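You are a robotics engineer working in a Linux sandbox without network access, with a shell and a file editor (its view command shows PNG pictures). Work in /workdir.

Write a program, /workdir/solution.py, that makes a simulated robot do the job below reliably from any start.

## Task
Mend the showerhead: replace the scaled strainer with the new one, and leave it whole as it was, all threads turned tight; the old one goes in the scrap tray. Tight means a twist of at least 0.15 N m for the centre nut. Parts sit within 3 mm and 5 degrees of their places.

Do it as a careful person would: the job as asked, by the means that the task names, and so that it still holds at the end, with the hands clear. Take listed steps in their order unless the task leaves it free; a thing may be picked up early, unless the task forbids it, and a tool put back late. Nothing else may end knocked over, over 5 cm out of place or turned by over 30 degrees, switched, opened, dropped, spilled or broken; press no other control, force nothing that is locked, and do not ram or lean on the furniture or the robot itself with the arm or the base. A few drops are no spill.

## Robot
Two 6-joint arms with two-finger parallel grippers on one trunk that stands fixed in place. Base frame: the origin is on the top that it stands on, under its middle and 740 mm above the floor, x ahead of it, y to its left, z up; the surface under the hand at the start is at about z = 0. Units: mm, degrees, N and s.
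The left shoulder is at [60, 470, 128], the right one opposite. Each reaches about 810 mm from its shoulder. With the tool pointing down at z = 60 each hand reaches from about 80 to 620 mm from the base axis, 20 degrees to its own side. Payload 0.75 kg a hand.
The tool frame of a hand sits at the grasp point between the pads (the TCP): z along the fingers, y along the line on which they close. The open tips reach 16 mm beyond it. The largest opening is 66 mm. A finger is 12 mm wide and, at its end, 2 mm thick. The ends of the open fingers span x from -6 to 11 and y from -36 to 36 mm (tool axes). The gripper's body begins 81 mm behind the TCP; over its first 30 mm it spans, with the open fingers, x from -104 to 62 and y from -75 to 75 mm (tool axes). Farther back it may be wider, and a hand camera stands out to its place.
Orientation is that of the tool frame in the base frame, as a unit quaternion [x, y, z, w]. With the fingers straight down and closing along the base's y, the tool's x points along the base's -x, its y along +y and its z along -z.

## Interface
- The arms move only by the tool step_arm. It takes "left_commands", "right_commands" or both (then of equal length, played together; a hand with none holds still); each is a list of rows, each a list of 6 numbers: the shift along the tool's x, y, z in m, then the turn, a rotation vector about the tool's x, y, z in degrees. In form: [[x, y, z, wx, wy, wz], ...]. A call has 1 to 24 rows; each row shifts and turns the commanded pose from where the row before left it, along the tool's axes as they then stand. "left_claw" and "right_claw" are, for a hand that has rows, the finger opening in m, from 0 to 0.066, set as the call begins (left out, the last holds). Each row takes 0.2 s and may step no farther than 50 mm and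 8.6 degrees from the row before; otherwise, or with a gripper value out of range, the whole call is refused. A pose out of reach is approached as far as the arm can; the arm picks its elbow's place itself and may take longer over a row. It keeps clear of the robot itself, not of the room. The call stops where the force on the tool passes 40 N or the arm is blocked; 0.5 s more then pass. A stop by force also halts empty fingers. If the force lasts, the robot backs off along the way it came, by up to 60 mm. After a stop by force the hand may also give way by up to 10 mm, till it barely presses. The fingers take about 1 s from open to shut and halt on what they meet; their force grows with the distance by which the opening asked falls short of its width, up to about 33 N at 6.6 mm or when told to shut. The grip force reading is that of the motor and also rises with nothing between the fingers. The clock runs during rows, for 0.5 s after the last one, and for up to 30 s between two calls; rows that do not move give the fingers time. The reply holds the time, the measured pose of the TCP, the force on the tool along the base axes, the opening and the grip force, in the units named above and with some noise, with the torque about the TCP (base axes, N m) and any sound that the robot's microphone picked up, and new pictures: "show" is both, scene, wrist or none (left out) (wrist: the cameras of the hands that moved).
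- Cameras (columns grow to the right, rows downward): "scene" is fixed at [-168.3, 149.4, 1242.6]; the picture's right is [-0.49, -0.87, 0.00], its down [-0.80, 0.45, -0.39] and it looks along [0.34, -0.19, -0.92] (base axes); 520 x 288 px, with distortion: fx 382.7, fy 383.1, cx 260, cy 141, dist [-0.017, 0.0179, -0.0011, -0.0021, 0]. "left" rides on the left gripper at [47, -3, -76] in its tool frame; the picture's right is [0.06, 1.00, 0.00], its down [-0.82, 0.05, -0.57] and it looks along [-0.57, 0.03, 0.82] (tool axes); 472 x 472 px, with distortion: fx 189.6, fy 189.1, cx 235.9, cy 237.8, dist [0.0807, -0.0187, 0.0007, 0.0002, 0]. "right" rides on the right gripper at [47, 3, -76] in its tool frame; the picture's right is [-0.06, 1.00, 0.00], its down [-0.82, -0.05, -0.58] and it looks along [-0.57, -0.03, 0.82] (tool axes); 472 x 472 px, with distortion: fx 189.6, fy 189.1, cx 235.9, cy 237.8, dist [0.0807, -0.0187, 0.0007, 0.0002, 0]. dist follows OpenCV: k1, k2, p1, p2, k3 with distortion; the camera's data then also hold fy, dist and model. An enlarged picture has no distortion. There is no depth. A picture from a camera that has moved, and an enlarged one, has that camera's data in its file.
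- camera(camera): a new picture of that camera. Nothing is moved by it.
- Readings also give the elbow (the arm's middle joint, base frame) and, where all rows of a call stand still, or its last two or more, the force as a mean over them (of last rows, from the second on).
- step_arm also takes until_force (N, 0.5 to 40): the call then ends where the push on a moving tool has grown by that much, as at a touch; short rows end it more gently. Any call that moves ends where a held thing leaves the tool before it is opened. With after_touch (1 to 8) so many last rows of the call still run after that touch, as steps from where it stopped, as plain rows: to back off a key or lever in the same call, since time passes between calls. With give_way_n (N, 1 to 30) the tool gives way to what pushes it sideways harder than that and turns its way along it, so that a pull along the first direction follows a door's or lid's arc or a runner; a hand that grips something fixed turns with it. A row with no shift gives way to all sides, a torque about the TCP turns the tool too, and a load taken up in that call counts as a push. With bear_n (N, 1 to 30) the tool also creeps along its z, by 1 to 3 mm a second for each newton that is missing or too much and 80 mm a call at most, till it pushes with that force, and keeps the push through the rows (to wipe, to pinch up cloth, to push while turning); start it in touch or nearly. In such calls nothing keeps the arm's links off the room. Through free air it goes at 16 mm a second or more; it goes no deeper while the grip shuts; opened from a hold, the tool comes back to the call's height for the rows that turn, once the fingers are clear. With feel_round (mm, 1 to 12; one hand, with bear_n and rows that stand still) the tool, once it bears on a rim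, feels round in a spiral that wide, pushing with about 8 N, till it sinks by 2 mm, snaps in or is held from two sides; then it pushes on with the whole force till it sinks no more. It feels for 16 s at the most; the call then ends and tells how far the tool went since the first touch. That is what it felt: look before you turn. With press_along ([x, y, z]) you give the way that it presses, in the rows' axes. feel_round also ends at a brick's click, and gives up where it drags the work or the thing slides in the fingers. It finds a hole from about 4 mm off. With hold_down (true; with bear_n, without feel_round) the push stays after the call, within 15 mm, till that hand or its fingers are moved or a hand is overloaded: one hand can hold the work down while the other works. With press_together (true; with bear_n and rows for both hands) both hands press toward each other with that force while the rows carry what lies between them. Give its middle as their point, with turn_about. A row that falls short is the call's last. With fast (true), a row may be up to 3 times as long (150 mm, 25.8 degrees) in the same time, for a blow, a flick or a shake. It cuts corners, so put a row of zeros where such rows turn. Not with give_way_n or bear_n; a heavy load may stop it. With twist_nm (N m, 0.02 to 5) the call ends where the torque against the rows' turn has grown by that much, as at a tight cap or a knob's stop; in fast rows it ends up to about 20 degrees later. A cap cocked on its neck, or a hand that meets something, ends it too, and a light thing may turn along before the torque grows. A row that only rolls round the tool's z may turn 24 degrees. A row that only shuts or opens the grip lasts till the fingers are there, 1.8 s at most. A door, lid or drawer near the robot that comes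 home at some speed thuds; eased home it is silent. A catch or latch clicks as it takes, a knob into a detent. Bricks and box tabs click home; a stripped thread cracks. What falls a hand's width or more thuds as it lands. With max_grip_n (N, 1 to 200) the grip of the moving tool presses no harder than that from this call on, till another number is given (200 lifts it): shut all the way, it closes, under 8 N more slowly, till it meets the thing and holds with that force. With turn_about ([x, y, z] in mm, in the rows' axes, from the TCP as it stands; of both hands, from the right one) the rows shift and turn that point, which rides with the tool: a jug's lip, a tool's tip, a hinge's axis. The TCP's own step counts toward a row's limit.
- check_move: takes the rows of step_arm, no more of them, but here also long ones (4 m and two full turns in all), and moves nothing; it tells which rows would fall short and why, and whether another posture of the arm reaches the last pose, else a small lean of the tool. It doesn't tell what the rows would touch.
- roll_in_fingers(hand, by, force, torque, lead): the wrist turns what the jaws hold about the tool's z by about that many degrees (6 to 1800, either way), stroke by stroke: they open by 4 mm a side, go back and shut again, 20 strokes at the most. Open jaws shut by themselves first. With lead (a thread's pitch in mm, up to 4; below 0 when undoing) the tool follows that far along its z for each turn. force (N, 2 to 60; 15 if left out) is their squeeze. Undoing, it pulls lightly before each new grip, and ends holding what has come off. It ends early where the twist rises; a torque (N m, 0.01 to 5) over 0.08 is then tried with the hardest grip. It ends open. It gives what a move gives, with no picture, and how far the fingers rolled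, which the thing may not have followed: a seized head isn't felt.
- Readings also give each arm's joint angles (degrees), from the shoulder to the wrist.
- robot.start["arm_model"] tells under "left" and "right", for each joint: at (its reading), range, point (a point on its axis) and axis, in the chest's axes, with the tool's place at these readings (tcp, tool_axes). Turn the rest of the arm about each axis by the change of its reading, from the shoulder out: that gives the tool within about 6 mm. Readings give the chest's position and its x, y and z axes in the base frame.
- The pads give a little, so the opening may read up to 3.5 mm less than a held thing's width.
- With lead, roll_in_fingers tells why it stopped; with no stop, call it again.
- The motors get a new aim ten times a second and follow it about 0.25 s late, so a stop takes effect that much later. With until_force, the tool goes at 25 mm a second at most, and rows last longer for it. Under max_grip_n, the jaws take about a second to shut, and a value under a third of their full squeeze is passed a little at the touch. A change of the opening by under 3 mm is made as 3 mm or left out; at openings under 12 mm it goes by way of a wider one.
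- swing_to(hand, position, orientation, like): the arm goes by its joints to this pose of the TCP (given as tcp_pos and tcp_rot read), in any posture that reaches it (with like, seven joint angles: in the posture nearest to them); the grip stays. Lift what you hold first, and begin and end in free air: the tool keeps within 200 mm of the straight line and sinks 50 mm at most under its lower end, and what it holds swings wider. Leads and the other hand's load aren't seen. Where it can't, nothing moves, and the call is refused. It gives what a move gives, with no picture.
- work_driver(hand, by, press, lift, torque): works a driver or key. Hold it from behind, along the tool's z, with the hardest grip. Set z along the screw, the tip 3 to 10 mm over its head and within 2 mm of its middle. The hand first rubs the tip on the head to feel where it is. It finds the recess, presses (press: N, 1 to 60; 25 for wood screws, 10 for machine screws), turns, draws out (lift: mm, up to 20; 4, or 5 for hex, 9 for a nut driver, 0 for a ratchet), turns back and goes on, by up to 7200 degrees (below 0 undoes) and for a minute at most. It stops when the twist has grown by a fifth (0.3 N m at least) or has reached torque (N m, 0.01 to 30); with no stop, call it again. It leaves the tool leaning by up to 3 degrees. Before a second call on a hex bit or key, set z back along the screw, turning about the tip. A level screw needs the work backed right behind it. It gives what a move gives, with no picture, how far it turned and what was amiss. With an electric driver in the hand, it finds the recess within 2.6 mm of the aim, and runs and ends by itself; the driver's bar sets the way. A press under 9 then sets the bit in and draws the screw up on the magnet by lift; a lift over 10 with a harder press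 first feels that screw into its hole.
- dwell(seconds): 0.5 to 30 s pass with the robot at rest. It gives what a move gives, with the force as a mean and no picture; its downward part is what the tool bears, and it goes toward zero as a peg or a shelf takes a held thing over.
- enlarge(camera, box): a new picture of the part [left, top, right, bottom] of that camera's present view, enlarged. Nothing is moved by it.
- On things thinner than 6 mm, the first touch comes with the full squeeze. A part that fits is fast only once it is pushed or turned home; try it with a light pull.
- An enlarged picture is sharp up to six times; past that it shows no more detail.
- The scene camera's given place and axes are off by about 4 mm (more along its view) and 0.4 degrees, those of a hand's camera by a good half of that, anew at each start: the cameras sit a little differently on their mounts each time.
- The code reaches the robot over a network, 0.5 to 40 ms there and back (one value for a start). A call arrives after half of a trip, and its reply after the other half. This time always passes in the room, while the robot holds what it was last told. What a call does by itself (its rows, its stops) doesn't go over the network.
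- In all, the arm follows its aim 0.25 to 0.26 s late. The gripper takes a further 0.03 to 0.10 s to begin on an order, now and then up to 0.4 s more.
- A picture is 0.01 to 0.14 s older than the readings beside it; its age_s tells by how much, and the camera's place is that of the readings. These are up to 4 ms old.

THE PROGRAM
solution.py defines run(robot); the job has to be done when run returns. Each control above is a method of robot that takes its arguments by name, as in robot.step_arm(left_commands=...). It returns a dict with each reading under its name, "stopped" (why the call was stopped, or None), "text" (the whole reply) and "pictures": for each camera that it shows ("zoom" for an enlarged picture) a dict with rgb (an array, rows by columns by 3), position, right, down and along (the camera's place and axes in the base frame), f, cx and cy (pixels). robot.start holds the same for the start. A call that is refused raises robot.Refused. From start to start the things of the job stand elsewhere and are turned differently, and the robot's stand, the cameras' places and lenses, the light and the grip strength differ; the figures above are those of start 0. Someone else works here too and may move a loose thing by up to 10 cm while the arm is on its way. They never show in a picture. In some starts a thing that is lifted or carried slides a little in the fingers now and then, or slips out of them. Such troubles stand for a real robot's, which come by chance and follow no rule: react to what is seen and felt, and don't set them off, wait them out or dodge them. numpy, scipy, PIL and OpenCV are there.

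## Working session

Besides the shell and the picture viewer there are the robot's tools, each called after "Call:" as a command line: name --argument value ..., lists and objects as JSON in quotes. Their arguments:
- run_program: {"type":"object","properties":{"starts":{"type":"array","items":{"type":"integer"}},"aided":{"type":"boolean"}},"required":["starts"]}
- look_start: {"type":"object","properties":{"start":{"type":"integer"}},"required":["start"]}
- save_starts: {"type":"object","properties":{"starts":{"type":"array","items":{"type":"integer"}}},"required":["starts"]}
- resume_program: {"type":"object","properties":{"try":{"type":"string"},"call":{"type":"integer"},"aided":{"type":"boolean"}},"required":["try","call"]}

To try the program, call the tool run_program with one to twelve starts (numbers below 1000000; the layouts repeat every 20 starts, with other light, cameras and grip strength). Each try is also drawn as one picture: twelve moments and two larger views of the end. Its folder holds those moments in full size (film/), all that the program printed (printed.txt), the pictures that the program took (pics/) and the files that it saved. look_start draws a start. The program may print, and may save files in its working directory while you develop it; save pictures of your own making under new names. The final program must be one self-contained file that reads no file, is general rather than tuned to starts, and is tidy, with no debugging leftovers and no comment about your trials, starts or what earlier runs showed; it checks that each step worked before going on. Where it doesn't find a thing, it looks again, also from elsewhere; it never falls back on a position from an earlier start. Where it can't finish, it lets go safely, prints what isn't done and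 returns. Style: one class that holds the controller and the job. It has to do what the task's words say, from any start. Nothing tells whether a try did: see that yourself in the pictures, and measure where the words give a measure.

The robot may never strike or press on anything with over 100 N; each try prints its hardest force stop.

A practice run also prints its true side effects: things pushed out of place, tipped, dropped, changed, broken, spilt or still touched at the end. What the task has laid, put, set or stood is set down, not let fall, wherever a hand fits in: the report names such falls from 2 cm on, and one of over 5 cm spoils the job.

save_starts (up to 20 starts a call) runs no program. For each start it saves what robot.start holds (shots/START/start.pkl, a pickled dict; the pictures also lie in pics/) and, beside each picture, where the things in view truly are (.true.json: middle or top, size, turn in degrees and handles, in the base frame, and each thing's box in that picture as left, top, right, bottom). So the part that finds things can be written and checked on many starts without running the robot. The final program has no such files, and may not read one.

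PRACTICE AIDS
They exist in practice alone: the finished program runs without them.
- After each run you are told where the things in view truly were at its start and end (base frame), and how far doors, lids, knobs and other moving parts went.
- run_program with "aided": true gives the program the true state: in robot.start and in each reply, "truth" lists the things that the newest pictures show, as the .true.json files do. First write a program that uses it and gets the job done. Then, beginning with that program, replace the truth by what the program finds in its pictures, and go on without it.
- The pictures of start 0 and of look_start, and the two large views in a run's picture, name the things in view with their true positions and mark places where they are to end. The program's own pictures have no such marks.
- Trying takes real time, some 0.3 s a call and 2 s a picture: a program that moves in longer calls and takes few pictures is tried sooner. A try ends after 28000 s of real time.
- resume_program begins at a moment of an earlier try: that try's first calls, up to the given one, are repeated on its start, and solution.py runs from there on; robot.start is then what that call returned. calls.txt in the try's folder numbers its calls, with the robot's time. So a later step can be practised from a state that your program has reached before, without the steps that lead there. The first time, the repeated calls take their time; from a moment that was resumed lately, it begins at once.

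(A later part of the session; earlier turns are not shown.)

View /workdir/runs/045_start58/film.png

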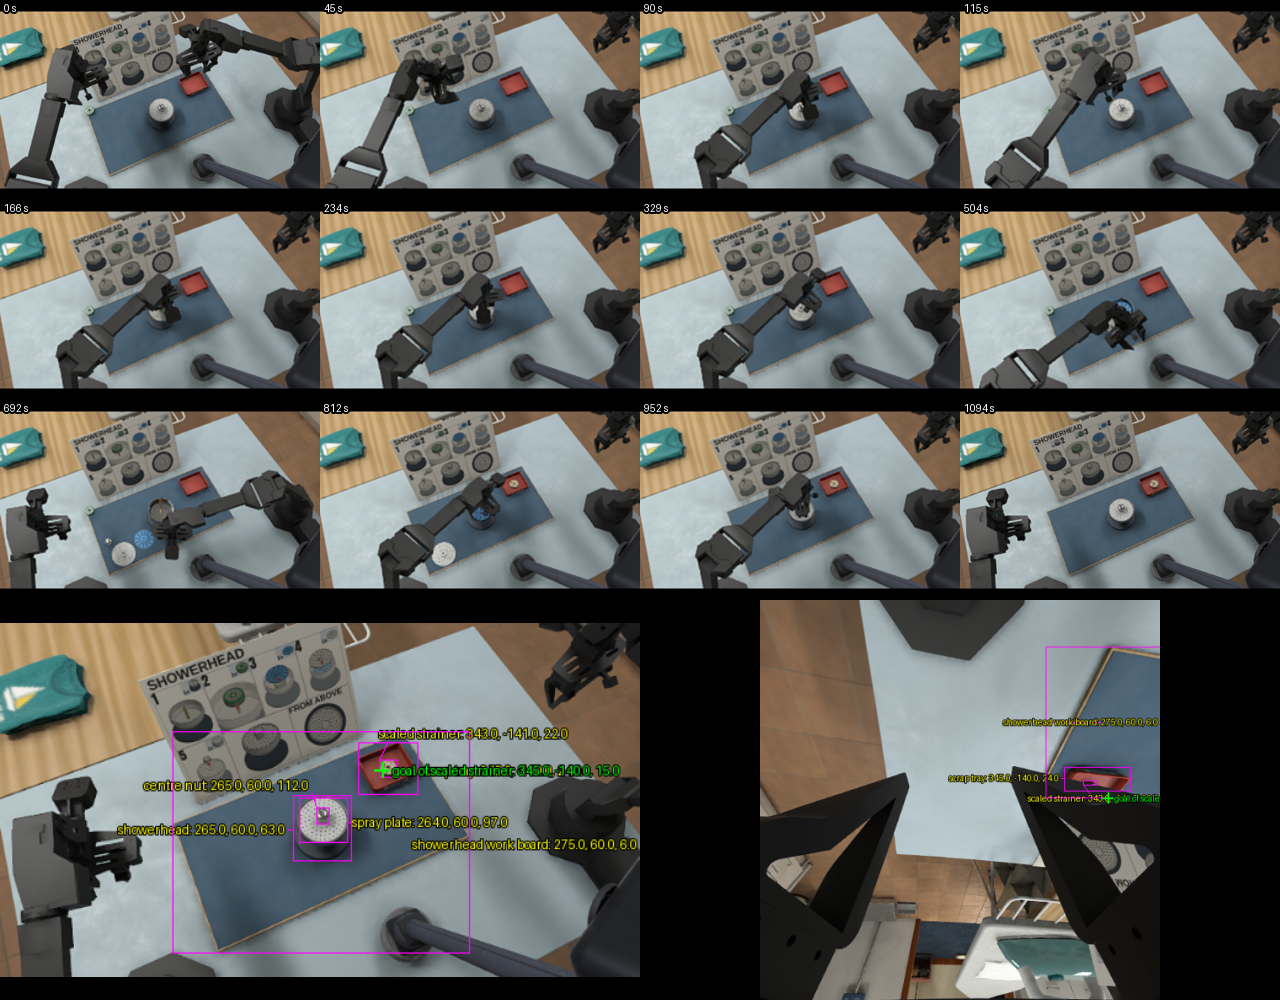

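```bash
cd /workdir && for r in 045_start61 042_start49 045_start62; do grep -B14 -A2 -E "settle (13|10) " runs/$r/out.txt | cut -c1-110 | head -36; echo; done; cat runs/04[25]*/out.txt | grep " settle " | awk '{print $3}' | sort -n | uniq -c | tr '\n' ' '; grep -E " slip | hold water|==" runs/045_start67/out.txt | sed -n '/refit water/,/refit spray/p' | cut -c1-140
```

```text
   285 brass 0.94
   285 head <[317.31  12.92 115.  ]  1.00>
   286 on_stud scaled strainer [317.31  12.92   0.  ] <[317.32  13.13  63.35]  0.84>
   287 settle 0 [-0.44 -0.43 -1.35] [ 0.02  0.19 -0.15]
   288 settle 0 [-1.19 -0.36 -1.11] [ 0.08  0.02 -0.17]
   289 settle 1 [ 0.08 -0.54  1.99] [-0.29  0.11  0.21]
   290 settle 2 [0.95 1.74 1.49] [ 0.06 -0.01  0.16]
   291 settle 3 [2.04 0.55 0.3 ] [-0.15 -0.02  0.05]
   292 settle 4 [-0.17 -0.98  0.02] [ 0.04 -0.11 -0.01]
   293 settle 5 [ 0.38  0.66 -2.68] [ 0.03  0.11 -0.08]
   294 settle 6 [-1.19 -0.84  1.29] [-0.04  0.07 -0.02]
   295 settle 7 [-1.2   0.77  1.01] [ 0.04  0.12 -0.03]
   296 settle 8 [ 0.33 -1.6   0.04] [ 0.27 -0.02 -0.16]
   297 settle 9 [ 0.28  1.59 -0.22] [-0.13  0.1  -0.14]
   298 settle 10 [ 0.67 -1.48  0.01] [ 0.07 -0.23  0.05]
   299 settle 11 [ 0.49 -0.36  0.09] [ 0.02  0.19 -0.07]
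   305 hold scaled strainer [ 1.8  0.  19.9] ([ 1.93  0.27 19.93] [0. 0. 0.] 0.94)
--
   471 settle 1 [-0.56  0.65  0.49] [ 0.21 -0.17 -0.04]
   476 hold centre nut [ 2.29  0.   18.58] ([ 0.85  0.24 18.28] [0. 0. 0.] 0.88)
   479 brass 0.86
   482 hold centre nut [ 0.85  0.24 18.28] ([ 0.9   0.22 18.27] [0. 0. 0.] 0.73)
   483 settle 0 [-0.23 -0.83  0.58] [-0.1  -0.01  0.1 ]
   484 settle 1 [ 0.08 -1.68  0.86] [ 0.14 -0.04  0.02]
   485 settle 2 [ 1.29 -0.05  0.86] [-0.1   0.07 -0.08]
   486 settle 3 [1.03 1.48 1.29] [-0.2  -0.23 -0.02]
   487 settle 4 [0.8  1.26 0.38] [-0.29  0.08 -0.04]
   488 settle 5 [-0.01  0.64  0.4 ] [ 0.12  0.09 -0.01]
   489 settle 6 [ 0.69  0.08 -1.71] [ 0.05  0.06 -0.04]
   490 settle 7 [-0.28  0.59  0.38] [-0.24 -0.02  0.28]
   491 settle 8 [ 0.46 -1.03 -1.04] [ 0.13 -0.09  0.08]
   492 settle 9 [-0.89  0.61  0.49] [ 0.04  0.14 -0.1 ]
   493 settle 10 [-0.36 -1.86 -1.14] [-0.21 -0.1  -0.04]
   494 settle 11 [ 1.44  1.75 -0.63] [0.37 0.1  0.01]
   495 settle 12 [-1.09  0.1  -0.98] [-0.08  0.08 -0.03]
   496 settle 13 [-0.5  -0.49  0.15] [-0.14 -0.17  0.12]

   121 settle 0 [-0.17  0.7  -0.77] [ 0.02 -0.18  0.19]
   127 unscrewed 106.25 [ -0.32  -0.19 105.92] 24.70
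   131 head <[219.98  60.04  90.28] [-0.  -0.   0.2] 0.74>
   132 on_stud centre nut [219.98  60.04   0.  ] <[220.13  59.89 107.49]  0.82>
   133 settle 0 [0.37 1.44 0.67] [ 0.03 -0.11 -0.2 ]
   134 settle 1 [0.32 1.02 0.03] [-0.07 -0.05  0.25]
   135 settle 2 [-0.02 -0.55  1.63] [-0.07  0.04 -0.21]
   136 settle 3 [-1.02 -0.36  1.37] [-0.13  0.02  0.28]
   137 settle 4 [-0.43 -0.85  1.48] [ 0.02 -0.01 -0.22]
   138 settle 5 [ 0.86 -1.02 -0.06] [-0.01 -0.01 -0.25]
   139 settle 6 [-0.98  0.01 -0.08] [0.04 0.13 0.24]
   140 settle 7 [ 1.73  0.16 -1.92] [-0.   -0.03  0.27]
   141 settle 8 [ 0.12  1.03 -1.21] [ 0.08  0.03 -0.35]
   142 settle 9 [-1.15  0.7  -0.52] [-0.05  0.21  0.17]
   143 settle 10 [0.59 0.57 1.53] [ 0.06 -0.04 -0.32]
   144 settle 11 [ 1.23  1.49 -0.14] [0.08 0.14 0.2 ]
   145 settle 12 [ 0.58 -1.04 -0.85] [-0.07 -0.    0.23]
--
   423 settle 5 [ 0.74 -0.14  1.17] [ 0.03 -0.05  0.06]
   428 hold water spreader [ 2.73  0.   20.16] ([ 2.79 -0.07 19.52] [ 0.76 -0.16 24.82] 0.54)
   431 brass 0.98
   434 hold water spreader [ 2.79 -0.07 19.52] ([ 2.66  0.05 19.28] [-0.52  0.32  0.23] 0.54)
   435 settle 0 [ 0.5  -0.96 -1.1 ] [-0.08  0.27 -0.14]
   436 settle 1 [-0.31 -0.65  0.67] [-0.08  0.18 -0.13]
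   437 settle 2 [ 0.43 -0.54  0.08] [ 0.1   0.17 -0.17]
   438 settle 3 [ 1.7   0.06 -0.58] [-0.16 -0.07  0.33]
   439 settle 4 [-0.9  -0.19  0.51] [-0.07 -0.12 -0.16]
   440 settle 5 [-1.79 -1.44  1.45] [-0.17 -0.08 -0.17]
   441 settle 6 [-1.85  0.07  1.28] [0.05 0.24 0.36]
   442 settle 7 [ 0.88  0.81 -0.72] [ 0.04  0.   -0.05]
   443 settle 8 [ 0.99  0.81 -0.66] [ 0.13 -0.1  -0.1 ]
   444 settle 9 [-1.48 -0.06 -0.07] [-0.03  0.09 -0.07]
   445 settle 10 [-1.49  0.13 -1.01] [ 0.02  0.1  -0.09]
   446 settle 11 [ 1.64 -0.3   0.7 ] [-0.08  0.07 -0.03]
   447 settle 12 [ 0.78 -0.31 -1.37] [-0.    0.1  -0.03]
   448 settle 13 [ 0.32  0.17 -0.25] [-0.05 -0.14 -0.13]

   399 settle 4 [ 0.28  0.57 -1.16] [0.16 0.05 0.07]
   404 hold water spreader [ 2.46 -0.   22.57] ([ 2.53  0.17 22.43] [ -0.01   0.23 -30.66] 0.58)
   407 brass 0.98
   409 hold water spreader [ 2.53  0.17 22.43] ([ 2.28  0.21 22.11] [-0.12  0.45  0.11] 0.62)
   410 settle 0 [ 0.79 -0.68  0.32] [-0.12  0.2   0.1 ]
   411 settle 1 [ 0.25 -0.54 -0.88] [ 0.07 -0.17  0.11]
   412 settle 2 [ 0.12 -1.5   0.95] [-0.19 -0.02 -0.02]
   413 settle 3 [ 0.13  1.02 -0.38] [0.01 0.07 0.07]
   414 settle 4 [0.19 0.8  0.22] [ 0.11 -0.1   0.03]
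   415 settle 5 [-0.12 -1.43 -0.02] [-0.11  0.08  0.02]
   416 settle 6 [-0.48  0.41 -0.66] [ 0.06 -0.15  0.03]
   417 settle 7 [-0.23  0.67  0.54] [-0.28 -0.02 -0.09]
   418 settle 8 [0.78 1.2  0.42] [ 0.27 -0.06  0.03]
   419 settle 9 [-0.1   1.5  -0.29] [-0.1   0.13  0.03]
   420 settle 10 [0.33 0.54 0.43] [-0.14  0.11  0.04]
   421 slip water spreader [-0.77 -0.78 -3.37]
   422 hold water spreader [ 2.28  0.21 22.11] ([ 2.09  0.46 22.17] [-0.4  -0.51  0.25] 0.67)

    792 0     339 1     188 2     113 3      69 4      39 5      29 6      18 7      12 8      10 9       6 10       4 11       3 12       2 13 == 374 t 590.5 refit water spreader
   391 hold water spreader [ 3.51 -0.   21.2 ] ([ 3.73 -0.35 19.89] [ 1.1  -0.24 18.01] 0.58)
   397 hold water spreader [ 3.73 -0.35 19.89] ([ 3.87 -0.4  19.85] [0.67 1.74 1.59] 0.54)
   400 slip water spreader [ 0.55 -0.26 -2.4 ]
   401 slip water spreader [ 0.57 -0.25 -3.49]
   402 hold water spreader [ 3.87 -0.4  19.85] ([ 3.63 -0.48 20.42] [1.   0.17 1.78] 0.54)
== 443 t 682.7 refit spray plate
```

```bash
cd /workdir && ls && cat parts.txt && cat mkfinal.py && grep -n "range(14)" p_*.py && wc -l p_*.py
```

```text
__pycache__
base0.py
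base1.py
base2.py
bm.py
cal.py
col.py
dev.py
dr.py
dr2.py
dr3.py
dr4.py
dr5.py
dr6.py
dr7.py
dv.py
e1.py
e2.py
ed.py
fallset.pkl
fallset.py
fl.py
ft.py
j1.py
j2.py
j3.py
j4.py
j5.py
j6.py
j7.py
jall.py
jcreep.py
jdrop.py
jinj.py
jloc.py
jtq.py
kin.py
lag.py
mk.py
mkfinal.py
mont.py
nutset.py
off.py
old
p_circ.py
p_fall.py
p_find.py
p_hand.py
p_head.py
p_job.py
p_motion.py
p_vis0.py
p_vision.py
parts.txt
pics
plot.py
runs
sag.py
seq.py
shots
show.py
slim.py
solution.py
st.py
st2.py
st3.py
start0
str.py
strset.py
studset.pkl
studset.py
sv.py
sv2.py
t1.py
t2.py
t3.py
t4.py
t5.py
t6.py
t7.py
t8.py
t9.py
tab.py
tau.py
tru.py
v015
v020
v023
v042
vis.py
p_head.py p_motion.py p_vision.py p_find.py p_hand.py p_fall.py p_job.py
import re
s=''.join(open(f).read().rstrip('\n')+'\n\n' for f in open('parts.txt').read().split())
s=re.sub(r'(?m)^ *self\.debug\(.*\n','',s)
s=re.sub(r'\n\n\n+(    \S)',r'\n\n\1',s)
s=s.rstrip('\n')+'\n\n\ndef run(robot):\n    ShowerheadMender(robot).mend()\n'
open('solution.py','w').write(s)
compile(s,'solution.py','exec')
print(len(s.splitlines()),'lines; longest',max(map(len,s.splitlines())))
p_motion.py:192:        for done in range(14):
   57 p_circ.py
  167 p_fall.py
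  195 p_find.py
  259 p_hand.py
  143 p_head.py
  236 p_job.py
  317 p_motion.py
   79 p_vis0.py
  178 p_vision.py
 1631 total
```

```bash
cd /workdir && cat p_head.py p_motion.py
```

```text
"""Mend a showerhead: take it apart, swap the strainer, and put it together again.

Lengths are in mm and angles in degrees, but joint angles in radians. The place of a part is
the middle of its underside. A hold is the pose of a part in the frame of the tool that has it.
"""
import contextlib
import itertools
from types import SimpleNamespace

import cv2
import numpy as np
from scipy import ndimage, signal
from scipy.optimize import least_squares
from scipy.spatial import cKDTree
from scipy.spatial.transform import Rotation

UP = np.array([0.0, 0.0, 1.0])


def turn(degrees):
    """The rotation matrix of a rotation vector."""
    return Rotation.from_rotvec(degrees, degrees=True).as_matrix()


def turn_of(matrix):
    """The rotation vector of a rotation matrix."""
    return Rotation.from_matrix(matrix).as_rotvec(degrees=True)


def norm(vectors):
    return np.linalg.norm(vectors, axis=-1)


def unit(vectors):
    return vectors / norm(vectors)[..., None]


def apart(one, other):
    """The distance between points as seen from above."""
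    return norm((one - other)[..., :2])


def wrap(angle, period=360.0):
    return (angle + period / 2) % period - period / 2


def level(point, z):
    return np.array([point[0], point[1], z], float)


def pointing_down(yaw, lean=0.0):
    """Tool axes with the fingers down and the camera facing along the heading yaw."""
    return turn(UP * yaw) @ turn([0, -lean, 0]) @ np.diag([-1.0, 1.0, -1.0])


def heading(axes):
    return np.degrees(np.arctan2(-axes[0, 1], axes[1, 1]))


def tilt(axes):
    """The angle between the z axis and the plumb line."""
    return np.degrees(np.arcsin(min(norm(axes[:2, 2]), 1.0)))


def ring(radius, count):
    angles = 2 * np.pi * np.arange(count) / count
    return radius * np.c_[np.sin(angles), -np.cos(angles), np.zeros(count)]


def grid(centre, count, pitch):
    """A level square of points, count steps to each side of the centre."""
    steps = pitch * np.arange(-count, count + 1)
    return centre + np.stack(np.meshgrid(steps, steps, [0], indexing="ij"), -1)[:, :, 0]


def gripper(opening):
    """Points on sections through a gripper with this opening, in tool axes."""
    side = opening / 2
    sections = [(-2, 9, side + 2.5, 14), (-9, 13, side + 9, -7), (-16, 18, side + 16, -28), (-27, 27, side + 25, -55),
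                (-27, 27, 77, -78), (36, 62, 13, -74), (-120, -65, 30, -93), (-40, 40, 40, -170)]
    return np.array([[x, y, z] for low, high, half, z in sections
                     for x in np.linspace(low, high, 5) for y in np.linspace(-half, half, 9)])


# The robot: its moving joints, their dead bands, their sag for each mm of lever, and, in tool axes,
# the middle of the pads and of the fingertips.
JOINTS = [0, 1, 3, 4, 5, 6]
PLAY = np.radians([0.15, 0.47, 0.25, 0.2, 0.22, 0.18])
SAG = np.radians([0, 1.29, 0.42, 0, 0, 0]) / 500
PAD, TIPS = 11.0, np.array([3.0, 0.0, 16.0])

# Heights in the base frame.
BOARD, TRAY_FLOOR, TRAY_RIM = 11.0, 15.0, 36.0
BOWL_RIM, THREAD_START, STUD_TOP, TRAVEL, HOIST = 94.0, 110.0, 115.0, 153.0, 230.0
STUD_FACE = (2.0, 0.0)

# The centre nut: lead per turn, wrist stroke, radius and height of its dome's edge, and, in N m,
# the twist that counts as tight and the one that it is given.
LEAD, STROKE, DOME = 1.0, 270.0, (12.4, 14.0)
TIGHT, SNUG = 0.15, 0.27

# The parts. seat: height of the underside in the showerhead. circles: round edges, as radius and
# height. holes: drilled pattern, which repeats after the angle period. tint: a colour that the top
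# must have, as radius, weights on the logarithms of red, green and blue, and least value.
# pads: height of the grip. width: finger gap when held. bias: place along the tool's x.
STRAINER = dict(seat=63.0, radius=20.0, edges=[(19.8, 7), (19.8, -7), (3.5, 7), (3.5, -7)], holes=None,
                pads=9.5, width=38.9, opening=55, force=18, bias=3.0)
DISC = dict(pads=10.5, width=21.7, opening=42, force=25, bias=3.0)
PARTS = dict(
    nut=dict(name="centre nut", seat=104.0, radius=14.0, circles=[(12.8, 14)], holes=None,
             edges=[(13, 7), (13, -7), (3, -7)],
             tint=(7, [1, 0, -1], -0.15), pads=7.5, width=25.0, opening=42, force=25, bias=0.6),
    plate=dict(DISC, name="spray plate", seat=90.0, radius=48.0, circles=[(47.8, 3), (12, 14), (3.5, 14)],
               edges=[(48, 1.5), (48, -1.5), (12, 12.5), (3.5, 12.5), (3.5, -1.5)],
               holes=np.vstack([ring(19, 12), ring(27, 18), ring(35, 24), ring(43, 30)]) + 3 * UP,
               hole=0.9, period=60, tint=(31, [1, 0, -1], -0.2)),
    spreader=dict(DISC, name="water spreader", seat=77.0, radius=40.0, circles=[(39.9, 3), (12, 13), (3.5, 13)],
                  edges=[(40, 1.5), (40, -1.5), (12, 11.5), (3.5, 11.5), (3.5, -1.5)],
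                  holes=np.vstack([ring(20.95, 12), ring(32.9, 12)]) + 3 * UP,
                  hole=1.9, period=30, tint=(27, [-1, 0, 1], 0.15)),
    old=dict(STRAINER, name="scaled strainer", circles=[(19.8, 13.5), (3.5, 14)], tint=(12, [1, 0, -1], 0.17)),
    new=dict(STRAINER, name="new strainer", circles=[(17, 14), (19.6, 13.5), (7, 14), (3.5, 14)],
             tint=(5.3, [-0.5, 1, -0.5], 0.12)))


class ShowerheadMender:
    """The controller of both arms, their eyes, and the job."""

    def __init__(self, robot):
        self.robot = robot
        self.state = robot.start
        self.left, self.right = self.make_arm("left", 1), self.make_arm("right", -1)
        self.main, self.helper = self.right, self.left
        self.parts = [SimpleNamespace(**sizes, place=None, axes=np.eye(3), yaw=None, spot=None, fitted=key != "new")
                      for key, sizes in PARTS.items()]
        self.nut, self.plate, self.spreader, self.old, self.new = self.parts
        self.head = self.tray = None
        self.board = grid(np.array([300, 0, BOARD]), 100, 4.0)
        self.bare = np.zeros(self.board.shape[:2], bool)
        self.far_edge = 0.0
        self.nut_height = self.nut.seat
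        self.idle_torques = []

    # ------------------------------------------------------------------ kinematics

    def make_arm(self, name, side):
        model = self.state["arm_model"][name]
        chest = np.array(self.state["chest position"])
        axes = np.array(model["axis"])[JOINTS]
        arm = SimpleNamespace(
            name=name, side=side, home=np.radians(model["at"])[JOINTS],
            points=np.array(model["point"])[JOINTS] + chest, axes=axes / norm(axes)[:, None],
            limits=np.radians(model["range"])[JOINTS], tcp=np.array(model["tcp"]) + chest,
            tool=turn(turn_of(np.array(model["tool_axes"]).T)),
            offsets=np.zeros(6), mount=np.zeros(6), part=None, hold=None)
        # The wrist stays bent: stretched out, its other two joints fall into one line.
        arm.limits[4, 0] = np.radians(14)
        arm.aim = self.joints(arm)
        arm.lens = self.in_tool(arm, self.make_view(self.state["pictures"][name]))
        return arm

    @staticmethod
    def forward(arm, joints):
        """Tool position, tool axes and Jacobian at these joint angles."""
        axes, shift, lines, points = np.eye(3), np.zeros(3), [], []
        turns = turn(arm.axes * np.degrees(joints - arm.home)[:, None])
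        for axis, point, joint_turn in zip(arm.axes, arm.points, turns):
            lines.append(axes @ axis)
            points.append(axes @ point + shift)
            shift = shift + axes @ (point - joint_turn @ point)
            axes = axes @ joint_turn
        tcp, lines = axes @ arm.tcp + shift, np.array(lines)
        return tcp, axes @ arm.tool, np.vstack([np.cross(lines, tcp - np.array(points)).T, lines.T])

    def inverse(self, arm, position, axes, seed):
        """The joint readings that truly put the tool at this pose; None if out of reach."""
        joints = np.array(seed, float)
        for _ in range(40):
            tcp, tool, jacobian = self.forward(arm, joints + arm.offsets)
            error = np.r_[position - tcp, np.radians(turn_of(axes @ tool.T))]
            if np.abs(error).max() < 1e-3:
                joints[5] = wrap(joints[5], 2 * np.pi)
                room = np.minimum(joints - arm.limits[:, 0], arm.limits[:, 1] - joints)
                return joints if np.all(room > np.radians([3, 3, 10, 3, 3, 3])) else None
            step = np.linalg.lstsq(jacobian, error, rcond=None)[0]
            joints += step * min(1.0, 0.3 / np.abs(step).max())
        return None

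    def posture(self, arm, position, axes):
        """The joint readings for a pose, in the posture that the arm started in; None if out of reach."""
        seed = arm.home.copy()
        seed[5] = arm.side * np.radians(wrap(heading(axes) - self.bearing(arm, position)))
        return self.inverse(arm, position, axes, seed)

    def reaches(self, arm, position, axes):
        return self.posture(arm, position, axes) is not None

    def joints(self, arm):
        """The joint readings, refined by the tool's pose reading."""
        joints = np.radians(self.state[arm.name + "_joint angles"])[JOINTS]
        tcp, tool, jacobian = self.forward(arm, joints)
        axes = Rotation.from_quat(self.state[arm.name + "_tcp_rot"]).as_matrix()
        error = np.r_[self.state[arm.name + "_tcp_pos"] - tcp, np.radians(turn_of(axes @ tool.T))]
        weights = np.repeat([1 / 150, 0.7], 3)
        system = np.vstack([jacobian * weights[:, None], np.eye(6)])
        return joints + np.linalg.lstsq(system, np.r_[error * weights, np.zeros(6)], rcond=None)[0]

    def pose(self, arm):
        """Where the tool truly is, as far as the calibration tells."""
        return self.forward(arm, self.joints(arm) + arm.offsets)[:2]

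    def gap(self, arm):
        return self.state[arm.name + "_finger_gap"]

    @staticmethod
    def bearing(arm, point):
        """The heading from the shoulder to a point: the middle of the wrist's range there."""
        way = point - arm.points[0]
        return np.degrees(np.arctan2(way[1], way[0]))

    @staticmethod
    def inward(arm, point):
        return level(arm.points[0] - point, 0) / apart(arm.points[0], point)

    # ------------------------------------------------------------------ motion

    def call(self, control, **arguments):
        try:
            reply = getattr(self.robot, control)(**arguments)
        except self.robot.Refused as refusal:
            raise RuntimeError(f"the robot refused: {refusal}") from refusal
        if "left_tcp_pos" in reply:
            self.state = reply
        return reply

    def command_for(self, arm, joints):
        """The pose to ask for, so that the arm sags to these joint angles under its weight."""
        return self.forward(arm, joints + SAG * self.forward(arm, joints)[2][2])

    def play(self, arm, joints):
        """How far the joints trail their commands by friction, which grows with their load."""
        return PLAY - 0.5 * SAG * self.forward(arm, joints)[2][2]

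    def drive(self, arm, path, claw=None, **options):
        """Lead the command through these joint angles. False if the call was stopped."""
        if claw is not None:
            options[arm.name + "_claw"] = claw / 1000
        for first in range(0, len(path), 24):
            rows = options[arm.name + "_commands"] = []
            tcp, tool, _ = self.command_for(arm, arm.aim)
            for joints in path[first:first + 24]:
                position, axes, jacobian = self.command_for(arm, joints)
                # The robot takes rows to 0.1 mm and 0.01 degrees; the rest is carried over.
                shift, spin = np.round(tool.T @ (position - tcp), 1), np.round(turn_of(tool.T @ axes), 2)
                tcp, tool = tcp + tool @ shift, tool @ turn(spin)
                rows.append(np.r_[shift / 1000, spin].tolist())
            reply = self.call("step_arm", **options)
            rest = np.r_[tcp - position, np.radians(turn_of(tool @ axes.T))]
            arm.aim = joints + np.linalg.lstsq(jacobian, rest, rcond=None)[0]
            if reply["stopped"] or "out of reach" in reply["text"]:
                arm.aim = self.joints(arm)
                return False
        return True

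    def follow(self, arm, commands, **options):
        """Drive the arm and let it come to rest; a stop is a mishap."""
        if not self.drive(arm, commands + commands[-1:], **options):
            raise RuntimeError(self.state["stopped"] or f"the {arm.name} hand fell short")

    def glide(self, arm, path, **options):
        """Take the joints through these angles, leading each moving joint by its dead band."""
        lead, play, commands = np.zeros(6), self.play(arm, path[-1]), []
        for before, after in zip(path, path[1:]):
            former, lead = lead, np.clip(lead + np.degrees(after - before) / 0.04, -1, 1)
            if not commands or np.sum(lead * former < 0) > 2:
                commands.append(before + 0.7 * lead * play)
            commands.append(after + lead * play)
        self.follow(arm, commands, **options)

    @staticmethod
    def between(start, end, degrees):
        """Joint angles from one posture to another, in steps of this size at most."""
        return list(np.linspace(start, end, int(np.degrees(norm(end - start)) / degrees) + 2))

    def plan(self, arm, position, axes, step):
        """Joint angles along the straight way to a pose; None if it is out of reach."""
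        tcp, tool = self.pose(arm)
        middle = self.bearing(arm, tcp)
        start = middle + wrap(heading(tool) - middle)
        middle = self.bearing(arm, position)
        spin = middle + wrap(heading(axes) - middle) - start
        lean = turn_of(turn(-UP * spin) @ axes @ tool.T)
        count = int(max(norm(position - tcp) / step, abs(spin) / 6.5 + norm(lean) / 4.5, 1)) + 1
        path = [self.joints(arm)]
        for share in np.arange(1, count + 1) / count:
            path.append(self.inverse(arm, tcp + share * (position - tcp),
                                     turn(UP * spin * share) @ turn(lean * share) @ tool, path[-1]))
            if path[-1] is None:
                return None
        return path

    def move(self, arm, position, axes=None, step=22.0, **options):
        """Go straight to a pose or, high up and near the end of the reach, joint by joint."""
        tcp, tool = self.pose(arm)
        axes = tool if axes is None else axes
        path = self.plan(arm, position, axes, step)
        if path is None and min(tcp[2], position[2]) > TRAVEL - 10 and self.reaches(arm, position, axes):
            path = self.between(self.joints(arm), self.posture(arm, position, axes), 3.0)
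        if path is None:
            raise RuntimeError(f"the {arm.name} hand cannot reach {np.round(position)}")
        self.glide(arm, path, **options)

    def slope(self, arm, joints):
        """The joint changes that lower the pads by 1 mm with every joint on the move, so that none sticks."""
        _, tool, jacobian = self.forward(arm, joints + arm.offsets)
        levers = jacobian[:3] + np.cross(jacobian[3:].T, tool[:, 2] * PAD).T
        change = np.array([140 / norm(levers[:, 0]), 0.55, 1.1, 0, 0, 0.6])
        change[3:5] = np.linalg.solve(levers[:2, 3:5], -levers[:2] @ change)
        change /= -(levers[2] @ change)
        # A hand that leans far over would swing too much that way, so it goes straight down.
        return change if abs(change).max() < np.radians(0.45) else np.linalg.solve(jacobian, np.r_[-UP, 0, 0, 0])

    def sink(self, arm, depth):
        """Lower the pads by a few mm in one step, or raise them."""
        joints = self.joints(arm)
        change = depth * self.slope(arm, joints)
        self.follow(arm, [joints + change + np.sign(change) * self.play(arm, joints)])

    def settle(self, arm, place, axes, offset, across, height=1.2):
        """In free air, bring a point of the tool down on a place, over and over till it is as near as asked."""
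        target = self.inverse(arm, place - axes @ offset, axes, self.joints(arm))
        if target is None:
            raise RuntimeError(f"the {arm.name} hand cannot reach {np.round(place)}")
        slope = self.slope(arm, target)
        for done in range(14):
            way_down = [target - above * slope for above in (18, 8, 0)]
            self.glide(arm, self.between(self.joints(arm), way_down[0], 5.0) + way_down)
            tcp, tool = self.pose(arm)
            error = place - tcp - tool @ offset
            self.debug("settle", done, error, turn_of(axes @ tool.T))
            if done > 1 and max(norm(error[:2]), -error[2]) > 6:
                break
            arm.aim -= 0.3 * (target - self.joints(arm))
            slack = max(1.0, done / 8)
            if norm(error[:2]) < across * slack and abs(error[2]) < height * slack:
                return
        raise RuntimeError(f"the {arm.name} hand does not get to {np.round(place)}")

    def overhead(self, arm, position, axes):
        """The point for travelling over a position, drawn in a little where the arm is too short."""
        point = level(position, max(position[2], TRAVEL))
        for drawn in np.outer(np.arange(0, 21 + point[2] - TRAVEL, 4), self.inward(arm, point)):
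            if self.reaches(arm, point + drawn, axes):
                return point + drawn
        return point

    def rise(self, arm):
        """Go up, clear of everything on the board: straight or, near the end of the reach, from the shoulder."""
        joints = self.joints(arm)
        tcp, tool, jacobian = self.forward(arm, joints + arm.offsets)
        if tcp[2] < TRAVEL - 5:
            lifted = joints + [0, (TRAVEL - tcp[2]) / jacobian[2, 1], 0, 0, 0, 0]
            path = self.plan(arm, self.overhead(arm, tcp, tool), tool, 12.0)
            self.glide(arm, path or self.between(joints, lifted, 1.5))

    def withdraw(self, arm):
        """Take a hand out of the way, to its own side."""
        rest = level(arm.points[0] + [190, -40 * arm.side, 0], 260)
        if apart(self.pose(arm)[0], rest) > 30:
            self.rise(arm)
            self.move(arm, rest, pointing_down(self.bearing(arm, rest)), step=30.0)

    def travel(self, arm, position, axes, **options):
        """Go up, across and down to a pose, with the other hand out of the way."""
        self.withdraw(self.left if arm is self.right else self.right)
        tcp, tool = self.pose(arm)
        if apart(position, tcp) > 6 or norm(turn_of(axes @ tool.T)) > 5:
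            self.rise(arm)
            if position[2] < TRAVEL - 5:
                self.move(arm, self.overhead(arm, position, axes), axes, **options)
        self.move(arm, position, axes, step=22.0 if position[2] > TRAVEL - 5 else 12.0, **options)

    def relax(self, arm):
        """Make the arm neither push nor pull."""
        self.drive(arm, [self.joints(arm)])

    def jaws(self, arm, opening, **options):
        self.drive(arm, [arm.aim] * 2, claw=opening, **options)

    def twist(self, arm, degrees, rise=0.0, pace=20.0, **options):
        """Roll the wrist, anticlockwise from above, while the command rises by so much."""
        count = int(abs(degrees) / pace) + 1
        change = np.zeros(6)
        change[1] = rise / self.forward(arm, arm.aim)[2][2, 1]
        start = arm.aim + change
        change = np.radians([0, 0, 0, 0, 0, arm.side * degrees])
        return self.drive(arm, [start + change * i / count for i in range(count + 1)], **options)

    # ------------------------------------------------------------------ cameras

    @staticmethod
    def make_view(picture):
        axes = np.array([picture["right"], picture["down"], picture["along"]]).T
        return SimpleNamespace(
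            rgb=picture["rgb"], position=np.array(picture["position"], float), axes=turn(turn_of(axes)),
            focal=np.array([picture["f"], picture.get("fy", picture["f"])]),
            centre=np.array([picture["cx"], picture["cy"]]),
            dist=np.array(picture.get("dist", np.zeros(5)), float))

    @staticmethod
    def placed(view, position, axes):
        return SimpleNamespace(**{**vars(view), "position": position, "axes": axes})

    def in_tool(self, arm, view):
        """A hand camera's view, from the frame of the readings into the tool's."""
        tcp, tool, _ = self.forward(arm, self.joints(arm))
        return self.placed(view, tool.T @ (view.position - tcp), tool.T @ view.axes)

    def in_room(self, arm, view):
        """A hand camera's view, from the tool's frame into the calibrated base frame."""
        tcp, tool = self.pose(arm)
        return self.placed(view, tcp + tool @ (view.position + arm.mount[:3]),
                           tool @ turn(arm.mount[3:]) @ view.axes)

    @staticmethod
    def project(view, points):
        local = (points - view.position) @ view.axes
        depth = np.maximum(local[..., 2], 1.0)
        x, y = local[..., 0] / depth, local[..., 1] / depth
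        k1, k2, p1, p2, _ = view.dist
        square = np.minimum(x * x + y * y, 3.5)
        gain = 1 + k1 * square + k2 * square ** 2
        return view.centre + view.focal * np.stack([
            x * gain + 2 * p1 * x * y + p2 * (square + 2 * x * x),
            y * gain + 2 * p2 * x * y + p1 * (square + 2 * y * y)], -1)

    @staticmethod
    def on_plane(view, pixels, z):
        """Where the rays through these pixels meet the level z."""
        plain = (np.reshape(pixels, (-1, 1, 2)) - view.centre) / view.focal
        plain = cv2.undistortPoints(plain, np.eye(3), view.dist).reshape(-1, 2)
        rays = np.c_[plain, np.ones(len(plain))] @ view.axes.T
        return view.position + rays * ((z - view.position[2]) / np.minimum(rays[:, 2], -1e-6))[:, None]

    def picture(self, arm):
        reply = self.call("camera", camera=arm.name)
        return self.in_room(arm, self.in_tool(arm, self.make_view(reply["pictures"][arm.name])))

    def look(self, arm, point, radius):
        """An enlarged picture, by this hand's camera, of a ball round the point."""
        lens = self.in_room(arm, arm.lens)
        size = lens.rgb.shape[0]
        rim = ring(radius, 16)
        pixels = self.project(lens, point + np.vstack([rim + UP * radius / 3, rim - UP * radius / 3]))
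        low, high = np.clip([pixels.min(0), pixels.max(0)], 0, size)
        width = int(np.clip((high - low).max(), size / 6, size - 2))
        corner = np.clip((low + high - width) / 2, 0, size - width).astype(int)
        reply = self.call("enlarge", camera=arm.name, box=np.r_[corner, corner + width].tolist())
        return self.in_room(arm, self.in_tool(arm, self.make_view(reply["pictures"]["zoom"])))
```

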